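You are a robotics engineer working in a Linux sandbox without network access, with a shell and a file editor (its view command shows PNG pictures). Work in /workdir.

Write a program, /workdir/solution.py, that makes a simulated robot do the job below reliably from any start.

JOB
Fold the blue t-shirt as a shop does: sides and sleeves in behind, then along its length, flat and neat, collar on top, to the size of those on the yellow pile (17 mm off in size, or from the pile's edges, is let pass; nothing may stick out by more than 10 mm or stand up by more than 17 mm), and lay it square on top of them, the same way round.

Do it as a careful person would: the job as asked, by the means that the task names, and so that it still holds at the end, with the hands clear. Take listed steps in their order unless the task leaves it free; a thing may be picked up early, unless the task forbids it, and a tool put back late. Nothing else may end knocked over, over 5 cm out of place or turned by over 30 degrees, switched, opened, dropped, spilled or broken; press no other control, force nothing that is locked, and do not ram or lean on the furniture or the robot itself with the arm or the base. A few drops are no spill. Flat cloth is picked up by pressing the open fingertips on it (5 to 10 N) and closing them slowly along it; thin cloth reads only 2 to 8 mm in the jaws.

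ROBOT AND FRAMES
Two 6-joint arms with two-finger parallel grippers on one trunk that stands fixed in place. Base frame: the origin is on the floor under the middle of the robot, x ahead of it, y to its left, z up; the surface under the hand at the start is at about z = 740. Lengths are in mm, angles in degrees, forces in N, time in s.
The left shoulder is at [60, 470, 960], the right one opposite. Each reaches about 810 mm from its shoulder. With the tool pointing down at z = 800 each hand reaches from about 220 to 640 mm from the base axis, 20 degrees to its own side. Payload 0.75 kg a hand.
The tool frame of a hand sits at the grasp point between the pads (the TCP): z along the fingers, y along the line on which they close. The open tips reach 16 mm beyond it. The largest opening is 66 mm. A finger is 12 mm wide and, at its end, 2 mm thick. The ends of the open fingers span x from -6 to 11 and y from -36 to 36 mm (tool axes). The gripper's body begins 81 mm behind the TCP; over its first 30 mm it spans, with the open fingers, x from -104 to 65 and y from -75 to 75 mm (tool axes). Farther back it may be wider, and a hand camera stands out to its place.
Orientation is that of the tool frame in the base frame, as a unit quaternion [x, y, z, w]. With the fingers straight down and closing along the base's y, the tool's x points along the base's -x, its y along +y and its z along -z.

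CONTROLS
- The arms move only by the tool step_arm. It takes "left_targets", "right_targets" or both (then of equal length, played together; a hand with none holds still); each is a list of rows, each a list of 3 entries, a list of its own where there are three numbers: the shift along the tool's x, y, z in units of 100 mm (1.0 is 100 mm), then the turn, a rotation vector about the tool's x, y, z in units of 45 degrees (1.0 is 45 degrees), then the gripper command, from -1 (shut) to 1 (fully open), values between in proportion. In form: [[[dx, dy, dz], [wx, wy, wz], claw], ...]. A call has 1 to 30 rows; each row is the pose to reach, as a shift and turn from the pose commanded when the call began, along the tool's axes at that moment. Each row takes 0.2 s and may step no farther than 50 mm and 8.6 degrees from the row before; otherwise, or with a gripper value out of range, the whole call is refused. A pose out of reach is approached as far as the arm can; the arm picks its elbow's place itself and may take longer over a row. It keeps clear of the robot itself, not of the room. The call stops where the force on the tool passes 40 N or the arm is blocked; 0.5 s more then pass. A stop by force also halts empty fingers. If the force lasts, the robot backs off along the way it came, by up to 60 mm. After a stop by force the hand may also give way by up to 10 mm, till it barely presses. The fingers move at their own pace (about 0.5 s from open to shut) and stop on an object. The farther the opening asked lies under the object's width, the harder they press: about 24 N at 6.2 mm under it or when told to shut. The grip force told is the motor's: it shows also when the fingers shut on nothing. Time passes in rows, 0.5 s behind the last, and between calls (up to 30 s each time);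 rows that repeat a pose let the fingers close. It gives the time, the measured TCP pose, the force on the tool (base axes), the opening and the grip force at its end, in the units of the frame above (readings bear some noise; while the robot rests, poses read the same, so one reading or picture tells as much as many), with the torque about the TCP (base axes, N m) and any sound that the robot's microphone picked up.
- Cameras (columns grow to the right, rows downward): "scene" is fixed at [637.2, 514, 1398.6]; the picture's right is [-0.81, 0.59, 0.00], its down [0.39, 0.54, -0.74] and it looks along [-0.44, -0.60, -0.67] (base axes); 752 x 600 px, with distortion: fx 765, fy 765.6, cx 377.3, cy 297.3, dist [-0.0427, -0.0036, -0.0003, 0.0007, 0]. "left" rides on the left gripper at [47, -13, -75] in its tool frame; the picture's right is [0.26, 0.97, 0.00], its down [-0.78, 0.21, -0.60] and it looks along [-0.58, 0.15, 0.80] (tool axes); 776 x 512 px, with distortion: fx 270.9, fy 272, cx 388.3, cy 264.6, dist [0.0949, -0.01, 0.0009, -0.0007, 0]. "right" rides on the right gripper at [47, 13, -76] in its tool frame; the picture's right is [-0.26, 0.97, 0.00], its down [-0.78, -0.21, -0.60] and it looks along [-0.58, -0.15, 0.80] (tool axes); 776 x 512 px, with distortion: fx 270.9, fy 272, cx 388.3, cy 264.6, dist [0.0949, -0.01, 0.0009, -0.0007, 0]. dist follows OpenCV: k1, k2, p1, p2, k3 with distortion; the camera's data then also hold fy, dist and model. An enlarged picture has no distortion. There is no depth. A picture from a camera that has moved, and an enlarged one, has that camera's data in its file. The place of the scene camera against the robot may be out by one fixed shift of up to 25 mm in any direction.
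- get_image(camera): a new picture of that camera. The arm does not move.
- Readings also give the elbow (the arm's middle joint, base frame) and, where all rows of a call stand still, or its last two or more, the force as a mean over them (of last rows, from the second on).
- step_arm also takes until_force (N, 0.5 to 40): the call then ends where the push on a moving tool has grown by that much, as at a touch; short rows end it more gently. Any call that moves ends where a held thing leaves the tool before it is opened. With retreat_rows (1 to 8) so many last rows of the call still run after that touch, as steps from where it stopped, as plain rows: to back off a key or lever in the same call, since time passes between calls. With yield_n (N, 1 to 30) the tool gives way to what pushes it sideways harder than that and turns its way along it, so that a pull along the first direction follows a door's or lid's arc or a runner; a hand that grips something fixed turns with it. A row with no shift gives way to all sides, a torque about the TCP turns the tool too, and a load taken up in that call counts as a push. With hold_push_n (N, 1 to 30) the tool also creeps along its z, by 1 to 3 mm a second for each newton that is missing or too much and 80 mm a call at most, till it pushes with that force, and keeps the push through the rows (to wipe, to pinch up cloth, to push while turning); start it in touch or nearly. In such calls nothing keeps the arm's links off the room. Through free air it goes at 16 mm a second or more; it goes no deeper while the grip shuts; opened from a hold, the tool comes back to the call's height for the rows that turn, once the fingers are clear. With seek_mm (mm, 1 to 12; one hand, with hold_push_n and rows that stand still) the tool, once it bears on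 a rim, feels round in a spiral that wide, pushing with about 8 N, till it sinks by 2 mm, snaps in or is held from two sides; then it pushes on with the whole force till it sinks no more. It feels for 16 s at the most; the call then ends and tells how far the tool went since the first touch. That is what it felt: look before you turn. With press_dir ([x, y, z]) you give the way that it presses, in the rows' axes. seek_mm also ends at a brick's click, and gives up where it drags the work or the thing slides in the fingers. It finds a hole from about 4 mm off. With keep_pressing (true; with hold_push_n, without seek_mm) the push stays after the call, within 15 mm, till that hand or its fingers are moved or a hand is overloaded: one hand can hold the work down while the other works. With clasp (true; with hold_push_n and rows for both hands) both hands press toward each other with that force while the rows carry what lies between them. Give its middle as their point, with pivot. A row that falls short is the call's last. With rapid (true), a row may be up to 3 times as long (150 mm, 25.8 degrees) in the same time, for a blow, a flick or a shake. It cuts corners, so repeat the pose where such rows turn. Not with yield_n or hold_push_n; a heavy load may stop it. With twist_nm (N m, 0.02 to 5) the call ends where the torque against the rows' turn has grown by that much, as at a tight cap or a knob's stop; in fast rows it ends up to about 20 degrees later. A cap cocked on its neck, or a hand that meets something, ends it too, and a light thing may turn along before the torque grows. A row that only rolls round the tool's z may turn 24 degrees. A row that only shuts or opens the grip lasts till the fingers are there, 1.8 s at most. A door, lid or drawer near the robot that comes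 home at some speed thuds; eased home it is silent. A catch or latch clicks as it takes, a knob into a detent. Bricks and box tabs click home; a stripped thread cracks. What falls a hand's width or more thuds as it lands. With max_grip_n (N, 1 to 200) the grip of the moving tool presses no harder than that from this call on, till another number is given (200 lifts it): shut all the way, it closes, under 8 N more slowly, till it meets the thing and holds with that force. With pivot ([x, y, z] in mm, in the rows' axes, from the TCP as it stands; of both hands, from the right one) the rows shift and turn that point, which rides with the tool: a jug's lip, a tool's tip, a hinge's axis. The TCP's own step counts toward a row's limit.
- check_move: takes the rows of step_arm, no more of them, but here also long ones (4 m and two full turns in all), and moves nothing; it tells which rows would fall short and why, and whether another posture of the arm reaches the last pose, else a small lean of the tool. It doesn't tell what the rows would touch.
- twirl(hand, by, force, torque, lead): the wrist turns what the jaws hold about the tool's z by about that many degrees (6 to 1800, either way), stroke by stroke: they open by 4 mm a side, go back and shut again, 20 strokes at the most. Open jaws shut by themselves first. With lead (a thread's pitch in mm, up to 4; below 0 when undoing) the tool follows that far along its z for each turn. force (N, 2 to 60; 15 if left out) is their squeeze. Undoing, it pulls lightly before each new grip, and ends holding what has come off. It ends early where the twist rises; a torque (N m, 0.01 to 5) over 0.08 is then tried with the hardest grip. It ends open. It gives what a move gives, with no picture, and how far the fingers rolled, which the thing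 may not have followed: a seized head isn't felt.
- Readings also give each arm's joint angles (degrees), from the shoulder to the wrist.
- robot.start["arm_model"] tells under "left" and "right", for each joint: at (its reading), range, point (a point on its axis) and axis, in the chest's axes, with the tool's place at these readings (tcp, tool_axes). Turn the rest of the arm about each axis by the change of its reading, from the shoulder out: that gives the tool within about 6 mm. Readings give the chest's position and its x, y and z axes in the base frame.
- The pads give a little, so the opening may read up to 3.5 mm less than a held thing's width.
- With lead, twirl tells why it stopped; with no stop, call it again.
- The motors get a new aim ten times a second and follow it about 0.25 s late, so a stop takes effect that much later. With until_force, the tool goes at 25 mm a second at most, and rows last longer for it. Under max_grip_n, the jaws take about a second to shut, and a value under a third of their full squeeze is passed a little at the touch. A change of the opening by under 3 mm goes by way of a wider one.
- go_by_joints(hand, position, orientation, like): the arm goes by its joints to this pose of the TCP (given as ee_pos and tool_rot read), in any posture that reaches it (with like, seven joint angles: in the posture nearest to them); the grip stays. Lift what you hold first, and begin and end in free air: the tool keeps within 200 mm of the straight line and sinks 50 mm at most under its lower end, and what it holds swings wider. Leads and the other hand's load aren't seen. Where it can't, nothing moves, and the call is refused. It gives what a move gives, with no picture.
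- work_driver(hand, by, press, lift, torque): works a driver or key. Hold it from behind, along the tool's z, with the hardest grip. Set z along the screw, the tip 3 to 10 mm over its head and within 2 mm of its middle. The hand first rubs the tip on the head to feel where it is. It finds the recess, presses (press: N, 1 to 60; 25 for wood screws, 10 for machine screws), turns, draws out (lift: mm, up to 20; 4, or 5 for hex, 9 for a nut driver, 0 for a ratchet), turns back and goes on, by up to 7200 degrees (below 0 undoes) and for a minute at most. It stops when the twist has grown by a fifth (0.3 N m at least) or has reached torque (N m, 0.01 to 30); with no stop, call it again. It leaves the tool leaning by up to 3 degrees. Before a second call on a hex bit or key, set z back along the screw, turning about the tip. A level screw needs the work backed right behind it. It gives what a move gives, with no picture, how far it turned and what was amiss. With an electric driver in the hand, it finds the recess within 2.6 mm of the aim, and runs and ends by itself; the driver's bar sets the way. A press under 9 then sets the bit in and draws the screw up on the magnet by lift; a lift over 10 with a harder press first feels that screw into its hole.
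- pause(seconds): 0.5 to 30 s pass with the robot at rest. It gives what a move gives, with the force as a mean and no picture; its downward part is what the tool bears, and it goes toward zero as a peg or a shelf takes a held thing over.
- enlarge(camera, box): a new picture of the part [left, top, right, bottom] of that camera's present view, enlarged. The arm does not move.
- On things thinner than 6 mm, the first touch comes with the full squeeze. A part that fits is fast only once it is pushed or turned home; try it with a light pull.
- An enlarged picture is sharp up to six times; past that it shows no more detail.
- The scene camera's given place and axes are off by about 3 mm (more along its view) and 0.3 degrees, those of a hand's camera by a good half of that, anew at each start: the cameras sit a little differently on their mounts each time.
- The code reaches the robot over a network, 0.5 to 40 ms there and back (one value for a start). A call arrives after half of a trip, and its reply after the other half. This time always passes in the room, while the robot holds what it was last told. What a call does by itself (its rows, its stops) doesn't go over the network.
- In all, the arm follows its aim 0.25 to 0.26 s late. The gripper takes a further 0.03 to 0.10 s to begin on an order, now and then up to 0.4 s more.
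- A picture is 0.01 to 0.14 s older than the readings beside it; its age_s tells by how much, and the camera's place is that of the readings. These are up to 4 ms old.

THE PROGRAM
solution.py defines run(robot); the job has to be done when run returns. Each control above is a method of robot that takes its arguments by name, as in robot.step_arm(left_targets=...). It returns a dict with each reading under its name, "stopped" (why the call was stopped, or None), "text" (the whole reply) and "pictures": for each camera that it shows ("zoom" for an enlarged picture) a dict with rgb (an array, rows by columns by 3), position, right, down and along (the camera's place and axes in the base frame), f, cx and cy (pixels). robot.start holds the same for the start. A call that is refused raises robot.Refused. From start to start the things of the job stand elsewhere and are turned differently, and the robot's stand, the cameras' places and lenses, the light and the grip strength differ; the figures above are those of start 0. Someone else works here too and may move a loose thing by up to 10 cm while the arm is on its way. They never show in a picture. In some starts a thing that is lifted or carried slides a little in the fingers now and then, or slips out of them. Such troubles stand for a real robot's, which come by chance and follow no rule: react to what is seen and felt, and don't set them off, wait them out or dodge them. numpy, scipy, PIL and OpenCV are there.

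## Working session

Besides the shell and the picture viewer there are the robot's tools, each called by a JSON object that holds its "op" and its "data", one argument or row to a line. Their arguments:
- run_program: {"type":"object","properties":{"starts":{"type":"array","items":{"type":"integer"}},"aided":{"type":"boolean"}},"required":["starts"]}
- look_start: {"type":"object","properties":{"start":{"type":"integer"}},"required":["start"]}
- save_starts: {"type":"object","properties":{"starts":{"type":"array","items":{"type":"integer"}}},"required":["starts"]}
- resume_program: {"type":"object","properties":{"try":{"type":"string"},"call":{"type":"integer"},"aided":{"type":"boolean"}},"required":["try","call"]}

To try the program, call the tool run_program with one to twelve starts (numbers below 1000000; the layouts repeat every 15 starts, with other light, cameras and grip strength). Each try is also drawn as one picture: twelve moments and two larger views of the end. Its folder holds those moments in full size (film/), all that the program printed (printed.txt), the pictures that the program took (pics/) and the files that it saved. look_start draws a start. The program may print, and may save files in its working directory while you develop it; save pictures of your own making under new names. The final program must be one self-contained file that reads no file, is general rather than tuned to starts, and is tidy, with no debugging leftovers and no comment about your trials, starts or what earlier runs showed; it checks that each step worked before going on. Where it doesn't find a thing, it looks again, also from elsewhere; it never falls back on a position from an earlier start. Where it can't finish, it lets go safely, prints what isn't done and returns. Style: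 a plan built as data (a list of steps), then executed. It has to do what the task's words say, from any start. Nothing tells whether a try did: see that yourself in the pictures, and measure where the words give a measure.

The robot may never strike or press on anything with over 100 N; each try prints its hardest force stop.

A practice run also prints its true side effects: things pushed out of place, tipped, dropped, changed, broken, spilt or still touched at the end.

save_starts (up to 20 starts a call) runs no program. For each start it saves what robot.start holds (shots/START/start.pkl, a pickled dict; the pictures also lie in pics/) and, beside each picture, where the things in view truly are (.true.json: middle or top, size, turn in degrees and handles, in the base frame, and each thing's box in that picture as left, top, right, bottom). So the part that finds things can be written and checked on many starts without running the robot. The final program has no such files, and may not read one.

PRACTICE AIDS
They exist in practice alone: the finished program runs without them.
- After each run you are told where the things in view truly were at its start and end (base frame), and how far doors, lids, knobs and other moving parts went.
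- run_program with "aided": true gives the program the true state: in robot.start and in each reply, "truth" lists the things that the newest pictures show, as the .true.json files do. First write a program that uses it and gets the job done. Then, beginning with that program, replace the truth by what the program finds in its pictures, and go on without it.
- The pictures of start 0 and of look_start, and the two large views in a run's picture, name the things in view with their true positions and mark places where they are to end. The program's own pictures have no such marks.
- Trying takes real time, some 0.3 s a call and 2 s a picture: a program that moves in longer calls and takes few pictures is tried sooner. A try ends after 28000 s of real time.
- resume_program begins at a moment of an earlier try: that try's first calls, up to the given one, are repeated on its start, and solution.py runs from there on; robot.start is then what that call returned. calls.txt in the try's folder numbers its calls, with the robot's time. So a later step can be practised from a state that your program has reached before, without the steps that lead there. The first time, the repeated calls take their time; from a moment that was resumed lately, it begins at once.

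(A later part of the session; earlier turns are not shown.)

```bash
cd /workdir; wc -l src/*.py; cat src/a_geometry.py src/b_arms.py
```

```text
  187 src/a_geometry.py
  143 src/b_arms.py
  223 src/c_vision.py
  210 src/d_skills.py
  308 src/e_steps.py
   59 src/f_plan.py
 1130 total
"""Fold the blue t-shirt and lay it on the yellow pile. Lengths in mm, angles in degrees."""
import itertools

import cv2
import numpy as np
from scipy import ndimage
from scipy.spatial.transform import Rotation, Slerp
import json, pickle, time  #dbg
LOG = open('log.txt', 'w')  #dbg
np.set_printoptions(precision=1, suppress=True, linewidth=200)  #dbg
def log(*a): print(__import__('re').sub(r'(\.\d)\d+', r'\1', ' '.join(map(str, a)).replace('np.float64', '')) if a[0] != '  look' else ' '.join(map(str, a)), file=LOG, flush=True)  #dbg

HANDS = ("left", "right")
OTHER = {"left": "right", "right": "left"}
SIDE = {"left": 1, "right": -1}
SHOULDER = {hand: np.array([60.0, 470.0 * SIDE[hand], 960.0]) for hand in HANDS}
MIRROR = {"left": np.array([-1, 1, 1, -1, 1, -1]), "right": np.ones(6)}
UPPER_ARM, FOREARM, HAND_LENGTH, ELBOW_KINK = 305.9, 300.0, 199.7, 11.3
FINGERS_DOWN = np.diag([-1.0, 1.0, -1.0])
OPEN, SHUT = 66.0, 0.0
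GRIPPER_BODY = np.array([*itertools.product((-36, 36), (-76, 76), (-81, -111)),
                         *itertools.product((-104, 65), (-30, 30), (-81, -111))], float)
FINGERTIP, GRIP_DEPTH = 16.0, 12.0
PACKET = np.array([226.0, 186.0])
PILE_HEIGHT = 42.0
P = {}  #dbg
TABLE, STAND_FACE, STAND_TOP = 740.0, 190.0, 835.0
UP = np.array([0.0, 0.0, 1.0])


class Setback(Exception):
    """A step did not give what the next one needs."""


# ---------------------------------------------------------------- geometry

def wrap(angle, period=360):
    return (angle + period / 2) % period - period / 2


def heading(angle):
    return np.array([np.cos(np.radians(angle)), np.sin(np.radians(angle))])


def angle_of(vector):
    return float(np.degrees(np.arctan2(vector[1], vector[0])))


def length(vector):
    return float(np.linalg.norm(vector))


def at(point, z):
    return np.array([point[0], point[1], z], float)


def about(axis, angle):
    """Rotation about the x (0), y (1) or z (2) axis."""
    c, s = heading(angle)
    i, j = (axis + 1) % 3, (axis + 2) % 3
    matrix = np.eye(3)
    matrix[i, i], matrix[i, j], matrix[j, i], matrix[j, j] = c, -s, s, c
    return matrix


def turn_between(first, second):
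    return float(np.degrees(np.arccos(np.clip((np.trace(first.T @ second) - 1) / 2, -1, 1))))


def tool(yaw=0.0, lean=0.0, toward=None):
    """Fingers down and turned by yaw, then leaned so that the tips point to the bearing toward."""
    toward = yaw if toward is None else toward
    return about(2, toward) @ about(1, -lean) @ about(2, yaw - toward) @ FINGERS_DOWN


def sideways(hand, ahead, yaw, lean, roll):
    """Fingers pointing in at a strip of cloth from the hand's own side; at a roll of 90 one lies under the other."""
    return tool(ahead - SIDE[hand] * yaw, lean) @ about(2, SIDE[hand] * roll)


def bearing(hand, point):
    return angle_of(np.asarray(point)[:2] - SHOULDER[hand][:2])


def links(q):
    """The frames of an arm's six links."""
    angles = (q[0], q[1] + ELBOW_KINK - 90, q[2] - ELBOW_KINK, q[3], q[4], q[5])
    return list(itertools.accumulate(map(about, (2, 1, 1, 0, 1, 0), angles), np.matmul))


def joint_axes(q):
    return np.array([frame[:, axis] for frame, axis in zip(links(q), (2, 1, 1, 0, 1, 0))])


def forward(hand, q):
    _, upper, fore, _, _, last = links(q)
    point = SHOULDER[hand] + UPPER_ARM * upper[:, 0] + FOREARM * fore[:, 0] + HAND_LENGTH * last[:, 0]
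    return point, np.column_stack([-last[:, 2], last[:, 1], last[:, 0]])


def stretch(hand, point, axes):
    """Distance from the shoulder to the wrist."""
    return length(point - HAND_LENGTH * axes[:, 2] - SHOULDER[hand])


def inverse(hand, point, axes, roll=0.0):
    """Joint angles for a tool pose, with the forearm's roll nearest to the given one."""
    wrist = point - HAND_LENGTH * axes[:, 2] - SHOULDER[hand]
    d = min(length(wrist), UPPER_ARM + FOREARM - 1)
    rise = angle_of((length(wrist[:2]), wrist[2]))
    rise += np.degrees(np.arccos((UPPER_ARM ** 2 + d ** 2 - FOREARM ** 2) / (2 * UPPER_ARM * d)))
    bend = np.degrees(np.arccos((d ** 2 - UPPER_ARM ** 2 - FOREARM ** 2) / (2 * UPPER_ARM * FOREARM)))
    fore = about(2, angle_of(wrist)) @ about(1, bend - rise)
    m = fore.T @ np.column_stack([axes[:, 2], axes[:, 1], -axes[:, 0]])
    q4, q5 = angle_of((-m[2, 0], m[1, 0])), angle_of((m[0, 0], length(m[1:, 0])))
    if abs(wrap(q4 - roll)) > 90:
        q4, q5 = wrap(q4 + 180), -q5
    rest = (about(0, q4) @ about(1, q5)).T @ m
    return np.array([angle_of(wrist), 90 - ELBOW_KINK - rise, bend + ELBOW_KINK, q4, q5, angle_of(rest[1:, 1])])


def roll_limit(q):
    """A nearly straight wrist tilts sideways only by spinning the forearm; this much of that is allowed."""
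    bent, sideways = np.abs(q[4] * heading(q[3]))
    return 3 * bent + 6 * max(0.0, sideways - 15)


def with_roll(hand, point, q, roll):
    """Joint angles near q with the given roll of the forearm: the tool stays on the point and tilts a little."""
    excess = wrap(q[3] - roll)
    q = np.r_[q[:3], roll, q[4] * heading(excess)[0], wrap(q[5] + excess)]
    for _ in range(5 if excess else 0):
        q[:3] = inverse(hand, point, forward(hand, q)[1])[:3]
    return q


def easy_inverse(hand, point, axes):
    q = inverse(hand, point, axes)
    return with_roll(hand, point, q, np.clip(q[3], -roll_limit(q), roll_limit(q)))


def joint_path(hand, start, poses):
    """Joint angles along tool poses; the wrist turns over only where it cannot keep its usual posture."""
    path = [start] + [easy_inverse(hand, *pose) for pose in poses]
    if np.abs(np.diff(path, axis=0)[:, 3:]).max() < 45:
        return path
    path = [start]
    for point, axes in poses:
        last = path[-1]
        q = inverse(hand, point, axes, last[3])
        roll = last[3] + wrap(q[3] - last[3]) * q[4] ** 2 / (q[4] ** 2 + 8 ** 2)
        q = with_roll(hand, point, q, np.clip(roll, -165, 165))
        path.append(np.r_[q[:5], np.clip(last[5] + wrap(q[5] - last[5]), -165, 165)])
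    return path


def reaches(hand, point, axes, limit=570.0):
    body = point + GRIPPER_BODY @ axes.T
    if not 170 < stretch(hand, point, axes) < limit or np.any((body[:, 0] < STAND_FACE) & (body[:, 2] < STAND_TOP)):
        return False
    q = inverse(hand, point, axes)
    return -98 < q[1] < 67.5 and abs(q[3]) < min(80, roll_limit(q) + 1) and -98 < q[4] < 119 and abs(q[5]) < 165


def leaned(hand, point, axes, least=0, limit=570.0):
    """The given tool axes, leaned away from the shoulder no more than it takes to reach the point."""
    frame = about(2, bearing(hand, point))
    for lean in range(least, 100, 2):
        tilted = frame @ about(1, -lean) @ frame.T @ axes
        if reaches(hand, point, tilted, limit + max(0, lean - 40) * 0.6):
            return tilted
    raise Setback(f"the {hand} hand does not reach {np.round(point)}")


def pinch_axes(hand, tips, closing=None, slack=0.7, least=0):
    """Tool axes that put both fingertips level on a spot, closing as nearly as may be along the given bearing."""
    natural = bearing(hand, tips)
    wanted = natural if closing is None else natural + wrap(closing - 90 - natural, 180)
    choices = sorted(itertools.product(range(-90, 91, 5), range(least, 53, 4)), key=lambda c: abs(c[0]) + slack * c[1])
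    for limit in (560, 585):
        for swivel, lean in choices:
            axes = tool(wanted + swivel, lean)
            point = tips - FINGERTIP * axes[:, 2]
            if reaches(hand, point - 8 * UP, axes, limit) and reaches(hand, point + 70 * UP, axes, limit + 10):
                return axes
    raise Setback(f"the {hand} hand cannot pinch at {np.round(tips)}")


# ---------------------------------------------------------------- motion

class Arms:
    """Both arms, moved in true poses: the joints' zero errors are taken out of aims and readings."""

    ROW_TIME, ROW_SHIFT, ROW_TURN = 0.2, 46.0, 7.8

    def __init__(self, robot):
        self.robot = robot
        self.reading = robot.start
        self.zero = {hand: np.zeros(6) for hand in HANDS}
        self.sent = {hand: self.read_joints(hand) for hand in HANDS}
        self.jaws = {hand: OPEN for hand in HANDS}
        self.truth = None; self.t0 = time.time()  #dbg

    def read_joints(self, hand):
        return np.delete(self.reading[hand + "_joint angles"], 2) * MIRROR[hand]

    def read_pose(self, hand):
        axes = Rotation.from_quat(self.reading[hand + "_tool_rot"]).as_matrix()
        return np.array(self.reading[hand + "_ee_pos"], float), axes

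    def pose(self, hand):
        return forward(hand, self.read_joints(hand) + self.zero[hand])

    def place(self, hand):
        return self.pose(hand)[0]

    def aim(self, hand):
        return forward(hand, self.sent[hand] + self.zero[hand])

    def lift_force(self, hand):
        return self.reading[hand + "_ft_force"][2]

    def holds(self, hand):
        return self.jaws[hand] == SHUT and self.reading[hand + "_width"] > 0.7

    def go_by_joints(self, hand, q):
        point, axes = forward(hand, q)
        self.reading = self.robot.go_by_joints(
            hand=hand, position=point.tolist(), orientation=Rotation.from_matrix(axes).as_quat().tolist(),
            like=np.insert(q * MIRROR[hand], 2, 0).tolist())
        self.sent[hand] = q

    def take_aim(self, hand):
        """Make the robot's commanded pose a known one: the place where the hand stands."""
        self.sent[hand] = inverse(hand, *self.read_pose(hand), self.read_joints(hand)[3])
        try:
            self.go_by_joints(hand, self.sent[hand])
        except self.robot.Refused:
            pass
            log('take_aim refused', hand)  #dbg

    def play(self, tracks):
        """Send rows of (true joint angles, opening) for one hand or both."""
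        for first in range(0, len(next(iter(tracks.values()))), 30):
            chunk = {hand: track[first:first + 30] for hand, track in tracks.items()}
            targets = {}
            for hand, track in chunk.items():
                origin, frame = forward(hand, self.sent[hand])
                targets[hand + "_targets"] = rows = []
                for q, jaws in track:
                    point, axes = forward(hand, q - self.zero[hand])
                    turn = Rotation.from_matrix(frame.T @ axes).as_rotvec(degrees=True)
                    rows.append([(frame.T @ (point - origin) / 100).tolist(), (turn / 45).tolist(),
                                 float(np.clip(2 * jaws / OPEN - 1, -1, 1))])
            self.reading = self.robot.step_arm(**targets)
            for hand, track in chunk.items():
                self.sent[hand], self.jaws[hand] = track[-1][0] - self.zero[hand], track[-1][1]
                log('  t=%.1f r=%.0f #%d' % (self.reading['time'], time.time() - self.t0, self.robot._n), hand[0], self.aim(hand)[0].round(), 'err', self.place(hand) - self.aim(hand)[0], 'rot %.0f' % turn_between(self.pose(hand)[1], self.aim(hand)[1]), 'w', self.reading[hand + '_width'], 'F', self.reading[hand + '_ft_force'], 'q', track[-1][0].round())  #dbg
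            if self.reading["stopped"] or "out of reach" in self.reading["text"]:
                log('STOP', self.reading['text'])  #dbg
                for hand in chunk:
                    self.take_aim(hand)
                raise Setback("a move was cut short")

    def follow(self, paths, speed, jaws=None, rest=0, ease=True):
        """Run along finely sampled joint paths together, at about the given speed."""
        costs = []
        for hand, path in paths.items():
            poses = [forward(hand, q - self.zero[hand]) for q in path]
            costs.append([max(length(b[0] - a[0]) / min(self.ROW_SHIFT, speed * self.ROW_TIME),
                              turn_between(a[1], b[1]) / self.ROW_TURN, np.abs(v - u).max() / 16, 1e-4)
                          for a, b, u, v in zip(poses, poses[1:], path, path[1:])])
        along = np.r_[0, np.cumsum(np.max(costs, axis=0))]
        ramp = 3.0 if ease and along[-1] > 2 else 1.0
        for count in itertools.count(1):
            pace = np.minimum(1, np.minimum(np.arange(1, count + 1), np.arange(count, 0, -1)) / ramp)
            if pace.sum() >= along[-1]:
                break
        marks = np.cumsum(pace) / pace.sum()
        tracks = {}
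        for hand, path in paths.items():
            start = self.jaws[hand]
            end = start if jaws is None else jaws[hand] if isinstance(jaws, dict) else jaws
            track = [(np.array([np.interp(mark * along[-1], along, joint) for joint in np.transpose(path)]),
                      start + (end - start) * mark) for mark in marks]
            tracks[hand] = track[:-1] + [(track[-1][0], end)] * (1 + rest)
        self.play(tracks)

    def swing(self, goals, speed=240, **how):
        """Go to {hand: (point, axes)} with all joints turning evenly."""
        for hand, goal in goals.items():
            if abs(self.read_joints(hand)[3]) > 90 or abs(self.read_joints(hand)[3] - self.sent[hand][3]) > 60:
                self.go_by_joints(hand, easy_inverse(hand, *goal) - self.zero[hand])
        self.follow({hand: np.linspace(self.sent[hand] + self.zero[hand], easy_inverse(hand, *goal), 40)
                     for hand, goal in goals.items()}, speed, **how)

    def trace(self, stations, speed=180, **how):
        """Go in straight lines through a list of {hand: (point, axes)}."""
        paths = {}
        for hand in stations[0]:
            stops, poses = [self.aim(hand)] + [station[hand] for station in stations], []
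            for (p0, a0), (p1, a1) in zip(stops, stops[1:]):
                parts = np.linspace(0, 1, 21)[1:]
                poses += zip(p0 + np.outer(parts, p1 - p0), Slerp([0, 1], Rotation.from_matrix([a0, a1]))(parts).as_matrix())
            paths[hand] = joint_path(hand, self.sent[hand] + self.zero[hand], poses)
        self.follow(paths, speed, **how)

    def shifted(self, shifts):
        return {hand: (self.aim(hand)[0] + shift, self.aim(hand)[1]) for hand, shift in shifts.items()}

    def shift(self, shifts, speed=150, **how):
        self.trace([self.shifted(shifts)], speed, **how)

    def settle(self, points, rounds=1):
        """Make up for the joints' friction and sag."""
        for _ in range(rounds):
            misses = {hand: point - self.place(hand) for hand, point in points.items()}
            if max(map(length, misses.values())) > 3:
                self.shift(misses)

    def look(self, hand):
        reply = self.robot.get_image(camera=hand)
        for t in reply.get('truth') or []:  #dbg
            if t['name'].startswith('blue'): self.truth = t; log('  truth', {k: t[k] for k in ('own_corners', 'neck', 'lies_open', 'top_z')})  #dbg
        log('  look', hand, self.robot._n, json.dumps([self.read_joints(hand).tolist(), self.zero[hand].round(2).tolist()]))  #dbg
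        return View(hand, reply["pictures"][hand], self.read_joints(hand), self.zero[hand])

def peek(arms, tag):  #dbg
    R = arms.robot.get_image(camera='scene').get('truth') or []  #dbg
    log('peek', tag, [fingertips(arms, h).round() for h in HANDS], *[[t[k] for k in ('own_corners', 'neck', 'top_z')] for t in R if t['name'].startswith('blue')], [(t['centre'][:2], t['yaw']) for t in R if 'yellow' in t['name'] and t['centre'][2] > 760])  #dbg
```

```bash
cd /workdir; cat src/c_vision.py src/d_skills.py
```

```text
# ---------------------------------------------------------------- seeing

class View:
    """A hand camera's picture with the camera's true pose."""

    def __init__(self, hand, picture, joints, zero):
        self.hand, self.joints, self.rgb = hand, joints, picture["rgb"]
        self.lens = np.array([[picture["f"], 0, picture["cx"]], [0, picture["fy"], picture["cy"]], [0, 0, 1]])
        self.dist = np.array(picture["dist"], float)
        point, axes = forward(hand, joints)
        self.mount = (axes.T @ (picture["position"] - point),
                      axes.T @ np.column_stack([picture["right"], picture["down"], picture["along"]]))
        self.locate(zero)
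        self.red, self.green, self.blue = np.log(cv2.GaussianBlur(np.float32(self.rgb), (0, 0), 1) + 6).transpose(2, 0, 1)

    def locate(self, zero):
        point, axes = forward(self.hand, self.joints + zero)
        self.position, self.axes = point + axes @ self.mount[0], axes @ self.mount[1]

    def sight(self, pixels):
        """Pixels as (x, y, 1) in the camera's axes."""
        flat = cv2.undistortPointsIter(np.reshape(pixels, (-1, 1, 2)).astype(float), self.lens, self.dist,
                                       None, None, (3, 30, 1e-7)).reshape(-1, 2)
        return np.column_stack([flat, np.ones(len(flat))])

    def rays(self, pixels):
        rays = self.sight(pixels) @ self.axes.T
        return rays / np.linalg.norm(rays, axis=1, keepdims=True)

    def unhidden(self, x, y):
        """Whether the open fingers leave this line of sight free."""
        x = x * SIDE[self.hand]
        one = (y > -0.37 - 0.06 * x) & (x < -0.28) & (x < -0.396 - 0.58 * y)
        two = (x > 0.265 + 0.22 * y) & (y > -0.3375 + 0.45 * x)
        return ~(one | two)

    def project(self, points):
        """Columns and rows of points, and whether the picture shows them."""
        local = (points - self.position) @ self.axes
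        depth = np.maximum(local[..., 2], 1e-3)
        x, y = np.clip(local[..., 0] / depth, -3, 3), np.clip(local[..., 1] / depth, -3, 3)
        k1, k2, p1, p2, _ = self.dist
        r2 = x * x + y * y
        gain = 1 + k1 * r2 + k2 * r2 * r2
        column = (x * gain + 2 * p1 * x * y + p2 * (r2 + 2 * x * x)) * self.lens[0, 0] + self.lens[0, 2]
        row = (y * gain + p1 * (r2 + 2 * y * y) + 2 * p2 * x * y) * self.lens[1, 1] + self.lens[1, 2]
        rows, columns = self.rgb.shape[:2]
        inside = (column > 1) & (column < columns - 2) & (row > 1) & (row < rows - 2) & (r2 < 3.5)
        return column, row, inside & self.unhidden(x, y)

    def sample(self, layer, points):
        column, row, shown = self.project(points)
        return ndimage.map_coordinates(np.float32(layer), [row, column], order=1), shown

    def cloth(self):
        return grown(self.blue - self.red > 0.55, self.blue - self.red > 0.25)

    def yellow(self):
        return (np.minimum(self.red, self.green) - self.blue > 0.6) & (self.red - self.green < 0.45)

    def straight_edges(self):
        """For each straight edge of the room, the normal of its plane through the camera, scaled by its length."""
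        grey = np.log(cv2.GaussianBlur(np.float32(self.rgb).mean(2), (0, 0), 1) / 12 + 1) * 80
        finder = cv2.createLineSegmentDetector(cv2.LSD_REFINE_STD, 0.8, 0.6, 1.0)
        found = finder.detect(np.uint8(np.clip(grey, 0, 255)))[0]
        if found is None:
            return np.zeros((0, 3))
        ends = found.reshape(-1, 2, 2)
        first, last = self.sight(ends[:, 0]), self.sight(ends[:, 1])
        keep = (np.linalg.norm(ends[:, 0] - ends[:, 1], axis=1) > 25) & self.unhidden(*((first + last) / 2).T[:2])
        first, last = (p / np.linalg.norm(p, axis=1, keepdims=True) for p in (first, last))
        return np.cross(first, last)[keep]


def grown(seed, within, least=30):
    labels, count = ndimage.label(within)
    good = np.bincount(labels[seed & within], minlength=count + 1) > least
    return good[labels]


def joint_zeros(views):
    """The joints' zero errors that make the room's edges level, upright and square to the robot."""
    edges = [view.straight_edges() for view in views]
    size = np.linalg.norm(np.vstack(edges), axis=1)

    def slants(zero):
        normals, levers = [], []
        for view, found in zip(views, edges):
            view.locate(zero)
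            normals.append(found @ view.axes.T)
            levers.append(np.cross(joint_axes(view.joints + zero)[None], normals[-1][:, None]))
        return np.vstack(normals) / size[:, None], np.radians(np.vstack(levers)) / size[:, None, None]

    normals, levers = slants(np.zeros(6))
    wrists = np.array(list(itertools.product(np.arange(-9, 9.1, 1.5), repeat=3)))
    slant = np.abs(normals + np.einsum("gj,njk->gnk", wrists, levers[:, 3:])).min(2)
    zero = np.r_[0, 0, 0, wrists[(np.exp(-(slant / 0.02) ** 2) @ size).argmax()]]
    prior = np.diag(1 / np.array([0.5, 0.5, 0.5, 3, 3, 3]) ** 2)
    for _ in range(12):
        normals, levers = slants(zero)
        each, axis = np.arange(len(size)), np.abs(normals).argmin(1)
        slant, lever = normals[each, axis], levers[each, :, axis]
        weight = np.exp(-(slant / 0.015) ** 2) / (0.008 ** 2 + (0.002 / size) ** 2)
        zero = zero - np.linalg.solve((lever.T * weight) @ lever + prior, (lever.T * weight) @ slant + prior @ zero)
    slants(zero)
    return zero


CELL = 2.0
GRID = np.stack(np.meshgrid(np.arange(170, 760, CELL), np.arange(-640, 580, CELL), indexing="ij"), -1)


def from_above(views, layer, z):
    """A layer of the pictures as a map of the level z; near and steep views count most. Unseen cells are NaN."""
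    points = np.dstack([GRID, np.full(GRID.shape[:2], z)])
    total, weights = np.zeros(GRID.shape[:2]), np.zeros(GRID.shape[:2])
    for view in views:
        value, shown = view.sample(layer(view), points)
        distance = np.linalg.norm(points - view.position, axis=-1)
        weight = shown * ((view.position[2] - z) / distance) ** 8 / distance ** 2
        total, weights = total + weight * value, weights + weight
    return total / np.where(weights > 0, weights, np.nan)


def largest(mask, least=400):
    labels, _ = ndimage.label(ndimage.binary_opening(mask, iterations=1))
    sizes = np.bincount(labels.ravel(), minlength=2)[1:]
    return ndimage.binary_fill_holes(labels == 1 + sizes.argmax()) if sizes.max() >= least else None


def shirt_map(views, z=TABLE + 6):
    mask = largest(from_above(views, View.cloth, z) > 0.5)
    if mask is None:
        raise Setback("the blue shirt is not in sight")
    return mask


class Outline:
    """A patch on the table in its own axes: along (away from the robot) and across (to the left)."""

    def __init__(self, mask, ahead=None):
        self.points = GRID[mask]
        self.turn_to(wrap(cv2.minAreaRect(np.float32(self.points))[2], 90) if ahead is None else ahead)

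    def turn_to(self, ahead):
        self.ahead, self.axes = ahead, np.array([heading(ahead), heading(ahead + 90)])
        self.local = self.points @ self.axes.T
        low, high = self.local.min(0) - CELL / 2, self.local.max(0) + CELL / 2
        self.near, self.size, self.centre = low[0], high - low, (low + high) / 2 @ self.axes

    def point(self, along, across):
        """In the base frame; along counts from the near end."""
        return np.array([self.near + along, across]) @ self.axes

    def edges(self, first, last):
        """Rows of (along, left edge, right edge)."""
        rows = [(along, self.local[np.abs(self.local[:, 0] - self.near - along) < 2.5, 1])
                for along in np.arange(first, last + 1, 4.0)]
        rows = [(along, row.max(), row.min()) for along, row in rows if len(row)]
        if not rows:
            raise Setback("the shirt is shorter than it should be")
        return np.array(rows)

    def edge(self, hand, first, last):
        return float(np.median(self.edges(first, last)[:, 1 + HANDS.index(hand)]))

    def middle(self, first, last):
        return (self.edge("left", first, last) + self.edge("right", first, last)) / 2

    def width(self, first, last):
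        return self.edge("left", first, last) - self.edge("right", first, last)

    def straighten(self, near, far):
        """Turn the axes to the line through the middles of two stretches."""
        for _ in range(2):
            self.turn_to(self.ahead + angle_of((np.mean(far) - np.mean(near), self.middle(*far) - self.middle(*near))))
        return self.ahead


def pile_outline(views):
    mask = largest(from_above(views, View.yellow, TABLE + 0.72 * PILE_HEIGHT) > 0.5, 3000)
    if mask is None:
        raise Setback("the yellow pile is not in sight")
    return Outline(mask)


def outermost(points, direction, depth=6):
    """The tip of an outline in a direction."""
    reach = points @ direction
    middle = points[reach > reach.max() - depth].mean(0)
    return middle + (reach.max() - middle @ direction) * direction


def free_lane(views):
    """The y of the middle of the widest stretch of bare table."""
    warmth = from_above(views, lambda view: view.red - view.blue, TABLE + 15)
    bright = from_above(views, lambda view: view.green, TABLE + 15)
    table = np.nanmedian(warmth[bright > np.nanpercentile(bright, 70)])
    things = ndimage.binary_opening(warmth > table + 0.33, iterations=2) & (GRID[..., 0] > 250) & (GRID[..., 0] < 610)
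    ys = np.r_[GRID[0, 0, 1], GRID[0, things.sum(0) > 4, 1]]
    widest = np.diff(ys).argmax()
    log('lane', ys[widest], ys[widest + 1])  #dbg
    return max((ys[widest] + ys[widest + 1]) / 2, ys[widest + 1] - 260)


def hanging_cloth(views, holder):
    """Points under the holding hand that are cloth in all the views."""
    across, down = np.arange(-130, 131, 4.0), np.arange(-600, -100, 4.0)
    points = holder + np.stack(np.meshgrid(across, across, down, indexing="ij"), -1).reshape(-1, 3)
    points = points[points[:, 2] > TABLE + 40]
    for view in views:
        value, shown = view.sample(view.cloth(), points)
        points = points[shown & (value > 0.5)]
    if len(points) < 30:
        raise Setback("no cloth is seen hanging from the hand")
    return points


def lowest(points):
    bottom = np.sort(points[:, 2])[3]
    return at(np.median(points[points[:, 2] < bottom + 13], axis=0), bottom)


# ---------------------------------------------------------------- skills

def mirrored(hand, x, y, z):
    return np.array([x, SIDE[hand] * y, z], float)


def rest_pose(hand):
    return mirrored(hand, 330, 300, 1100), tool()


def overlook(arms, lane):
    """Pictures of the table round the lane from both hands."""
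    views = []
    for x, lean in ((385, 10), (290, 0)):
        points = {hand: mirrored(hand, x, max(SIDE[hand] * lane + 170, 130), 1180) for hand in HANDS}
        arms.swing({hand: (point, leaned(hand, point, tool(-20 * SIDE[hand], lean))) for hand, point in points.items()},
                   jaws=OPEN)
        views += [arms.look(hand) for hand in HANDS]
    return views


def fingertips(arms, hand):
    point, axes = arms.pose(hand)
    return point + FINGERTIP * axes[:, 2]


def shut(arms, hands, rows=5):
    """Close the jaws slowly; whether each hand has got cloth."""
    arms.play({hand: [(arms.sent[hand] + arms.zero[hand], arms.jaws[hand] * max(0.0, 1 - row / rows))
                      for row in range(1, rows + 2)] for hand in hands})
    return all(arms.holds(hand) for hand in hands)


def pinch(arms, grips, refine=None, press=True):
    """Pinch flat cloth. grips: {hand: (spot for the fingertips, tool axes, opening)}.

    refine(hand, view, spot) gives a better spot from a close look.
    """
    spots = {hand: np.array(grip[0], float) for hand, grip in grips.items()}
    arms.swing({hand: (spot - FINGERTIP * axes[:, 2] + 75 * UP, axes) for hand, (spot, axes, _) in grips.items()},
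               jaws=OPEN)
    arms.shift({hand: -35 * UP for hand in grips}, 120)
    if refine:
        spots = {hand: at(refine(hand, arms.look(hand), spot[:2]), spot[2]) for hand, spot in spots.items()}
    misses = {hand: spots[hand] + 40 * UP - fingertips(arms, hand) for hand in grips}
    arms.shift({hand: miss + 15 * UP for hand, miss in misses.items()}, jaws={h: g[2] for h, g in grips.items()})
    arms.shift({hand: -51 * UP for hand in grips}, 120)
    for _ in range(9 if press else 0):
        loose = [hand for hand in grips if arms.lift_force(hand) < 5 or fingertips(arms, hand)[2] > spots[hand][2] + 20]
        if not loose:
            break
        arms.shift({hand: -4 * UP for hand in loose})
    log('pinch miss', {h: fingertips(arms, h) - spots[h] for h in grips})  #dbg
    return shut(arms, list(grips))


def let_go(arms, hands, opening=28):
    """Open a little and draw the fingers straight back, then up."""
    arms.shift({hand: 2 * UP for hand in hands}, 5, jaws=opening, ease=False)
    back = {hand: -35 * arms.aim(hand)[1][:, 2] for hand in hands}
    arms.trace([arms.shifted(back), arms.shifted({hand: 2 * back[hand] + 40 * UP for hand in hands})], 150)


def check_hold(arms, hands=HANDS):
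    if not all(arms.holds(hand) for hand in hands):
        raise Setback("the cloth slipped out of the fingers")


def abreast(x, y, z, spacing, yaw, least=0):
    """Poses of both hands side by side, turned towards each other by yaw."""
    points = {hand: np.array([x, y + SIDE[hand] * spacing / 2, z]) for hand in HANDS}
    return {hand: (point, leaned(hand, point, tool(-yaw * SIDE[hand]), least)) for hand, point in points.items()}


def carrying(hand, grip, upright, least=0):
    """The pose that holds pinched cloth at a point, leaned no more than needed."""
    axes = leaned(hand, grip - GRIP_DEPTH * upright[:, 2] / 2, upright, least)
    return grip - GRIP_DEPTH * axes[:, 2], axes


def level_pose(hand, point, lean=80):
    return point, tool(bearing(hand, point), lean)


def hang(arms, holder):
    """Hold the shirt up high by one hand, the other out of its way."""
    free = OTHER[holder]
    arms.swing({holder: level_pose(holder, mirrored(holder, 420, 20, 1390), 86),
                free: level_pose(free, mirrored(free, 400, 290, 1020), 70)},
               jaws={holder: SHUT, free: OPEN}, rest=4)
    check_hold(arms, [holder])


def grab_lowest(arms, holder):
    """Take the hanging shirt's lowest tip with the free hand; gives the length of cloth between the hands."""
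    hand = OTHER[holder]

    def before(target):
        point, axes = level_pose(hand, target)
        return point - 140 * axes[:, 2] - 10 * UP, axes

    arms.swing({hand: before(at(arms.place(holder), 925))}, jaws=OPEN)
    for _ in range(3):
        top, front = arms.place(holder), arms.look(hand)
        points = hanging_cloth([front], top)
        tip = lowest(points[np.abs((points - top)[:, :2] @ heading(bearing(hand, top))) < 12])
        if tip[2] < 955 or top[2] < 1180:
            break
        arms.swing({holder: level_pose(holder, at(top, max(1170, top[2] + 915 - tip[2])))}, 150, rest=2)
    aside = at(tip + mirrored(hand, 10, 240, 0), max(tip[2], 850) + 65)
    arms.swing({hand: (aside, tool(bearing(hand, aside) - 38 * SIDE[hand], 78))})
    side = arms.look(hand)
    tip = lowest(hanging_cloth([front, side], top))
    log('tip', tip)  #dbg
    if tip[2] < 845:
        raise Setback("the tip hangs too low to be taken")
    arms.swing({hand: before(tip + 16 * UP)}, jaws=OPEN)
    tip = lowest(hanging_cloth([side, arms.look(hand)], top))
    log('tip', tip)  #dbg
    axes = arms.aim(hand)[1]
    target = tip + 16 * UP + 6 * axes[:, 2] + arms.aim(hand)[0] - arms.place(hand)
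    arms.trace([{hand: (target - 70 * axes[:, 2], axes)}, {hand: (target, axes)}], 130)
    if shut(arms, [hand], 3):
        return length(arms.place(hand) - top)
    arms.shift({hand: -110 * axes[:, 2]}, jaws=OPEN)
    return None


def closer_tip(outward, inside, radius=36):
    """A refine for pinch: the spot so far inside the tip of the cloth that points outward."""
    def refine(hand, view, spot):
        direction = heading(outward[hand])
        span = np.arange(-radius, radius + 1.0)
        offsets = np.stack(np.meshgrid(span, span), -1).reshape(-1, 2)
        points = spot + inside * direction + offsets[np.linalg.norm(offsets, axis=1) < radius]
        value, _ = view.sample(view.cloth(), np.column_stack([points, np.full(len(points), TABLE + 5)]))
        if (value > 0.5).sum() < 40:
            return spot
        log('closer', hand, outermost(points[value > 0.5], direction) - inside * direction - spot)  #dbg
        return outermost(points[value > 0.5], direction) - inside * direction
    return refine



def held(tips, axes):
    return tips - FINGERTIP * axes[:, 2], axes


def fold_over(arms, hand, start, end, height):
    """Carry a pinched edge over an arc and roll it, so that it comes to lie the other way up."""
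    axes, stations = arms.aim(hand)[1], []
    for part, rise, roll in ((0.07, 0.45, 0), (0.35, 1, 28), (0.65, 0.85, 56), (0.9, 0.35, 76), (1, 0.12, 80)):
        point, tilted = carrying(hand, at(start + part * (end - start), TABLE + 30 + rise * height), axes)
        stations.append({hand: (point, tilted @ about(2, SIDE[hand] * roll))})
    arms.trace(stations, 110)
    check_hold(arms, [hand])
    peek(arms, 'over')  #dbg
    let_go(arms, [hand])


def scoop(arms, edges, axes, depth, opening):
    """Take both side edges with one finger under each. A fingertip that leads on the table sticks, so it hovers."""
    def pose(hand, inward, z):
        fingers = axes[hand]
        lower = FINGERTIP * fingers[:, 2] - np.sign(fingers[2, 1]) * (opening / 2 + 2) * fingers[:, 1]
        return at(edges[hand] + inward * heading(angle_of(fingers[:, 2])), z) - lower, fingers

    arms.swing({hand: pose(hand, -25, TABLE + 100) for hand in HANDS}, jaws=opening)
    arms.trace([{hand: pose(hand, -17, TABLE + 28) for hand in HANDS}], 120)
    arms.shift({hand: pose(hand, -14, TABLE + 8)[0] - arms.place(hand) for hand in HANDS}, 60)
    for _ in range(7):
        loose = [hand for hand in HANDS if arms.lift_force(hand) < 7]
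        if not loose:
            break
        arms.shift({hand: -3 * UP for hand in loose})
    hover = {hand: arms.place(hand)[2] + 11 for hand in HANDS}
    arms.trace([{hand: (at(pose(hand, inward, 0)[0], hover[hand]), axes[hand]) for hand in HANDS}
                for inward in (-14, depth + 6)], 60)
    log('scoop', hover, {h: arms.place(h) - pose(h, 0, TABLE)[0] for h in HANDS}); peek(arms, 'scooped')  #dbg
    shut(arms, HANDS)
    log('widths', [arms.reading[h + '_width'] for h in HANDS])  #dbg
    check_hold(arms)


def view_pile(arms, near):
    """Pictures of the pile from above its near corners."""
    views = []
    for aside in (-75, 45):
        point = np.array([np.clip(near[0] - 70, 300, 440), near[1] + aside, 1140])
        arms.swing({"left": (point, leaned("left", point, tool()))}, jaws=OPEN)
        views.append(arms.look("left"))
    return views


def push_pile(arms, centre, ahead, shift):
    """Slide the pile with the open fingertips, pushing at its foot and through its middle."""
    way = angle_of(shift)
    normal = way - wrap(way - ahead, 90)
    half = PACKET[round((normal - ahead) / 90) % 2] / 2 + 8
    touch = centre - heading(way) * half / heading(way - normal)[0]
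    natural = bearing("left", touch)
    axes = tool(natural + wrap(normal - natural, 180), 30, normal)
    start, end = touch - 22 * heading(way), touch + shift + 5 * heading(way)
    arms.swing({"left": held(at(start, TABLE + 150), axes)}, jaws=OPEN)
    arms.trace([{"left": held(at(start, TABLE + 35), axes)}], 120)
    arms.shift({"left": at(start, TABLE + 15) - fingertips(arms, "left")}, 60)
    arms.shift({"left": at(end - start, 0)}, 50)
    log('pushed', fingertips(arms, 'left'), end)  #dbg
    arms.trace([arms.shifted({"left": at(-20 * heading(way), 10)}), arms.shifted({"left": at(-30 * heading(way), 140)})], 120)
```

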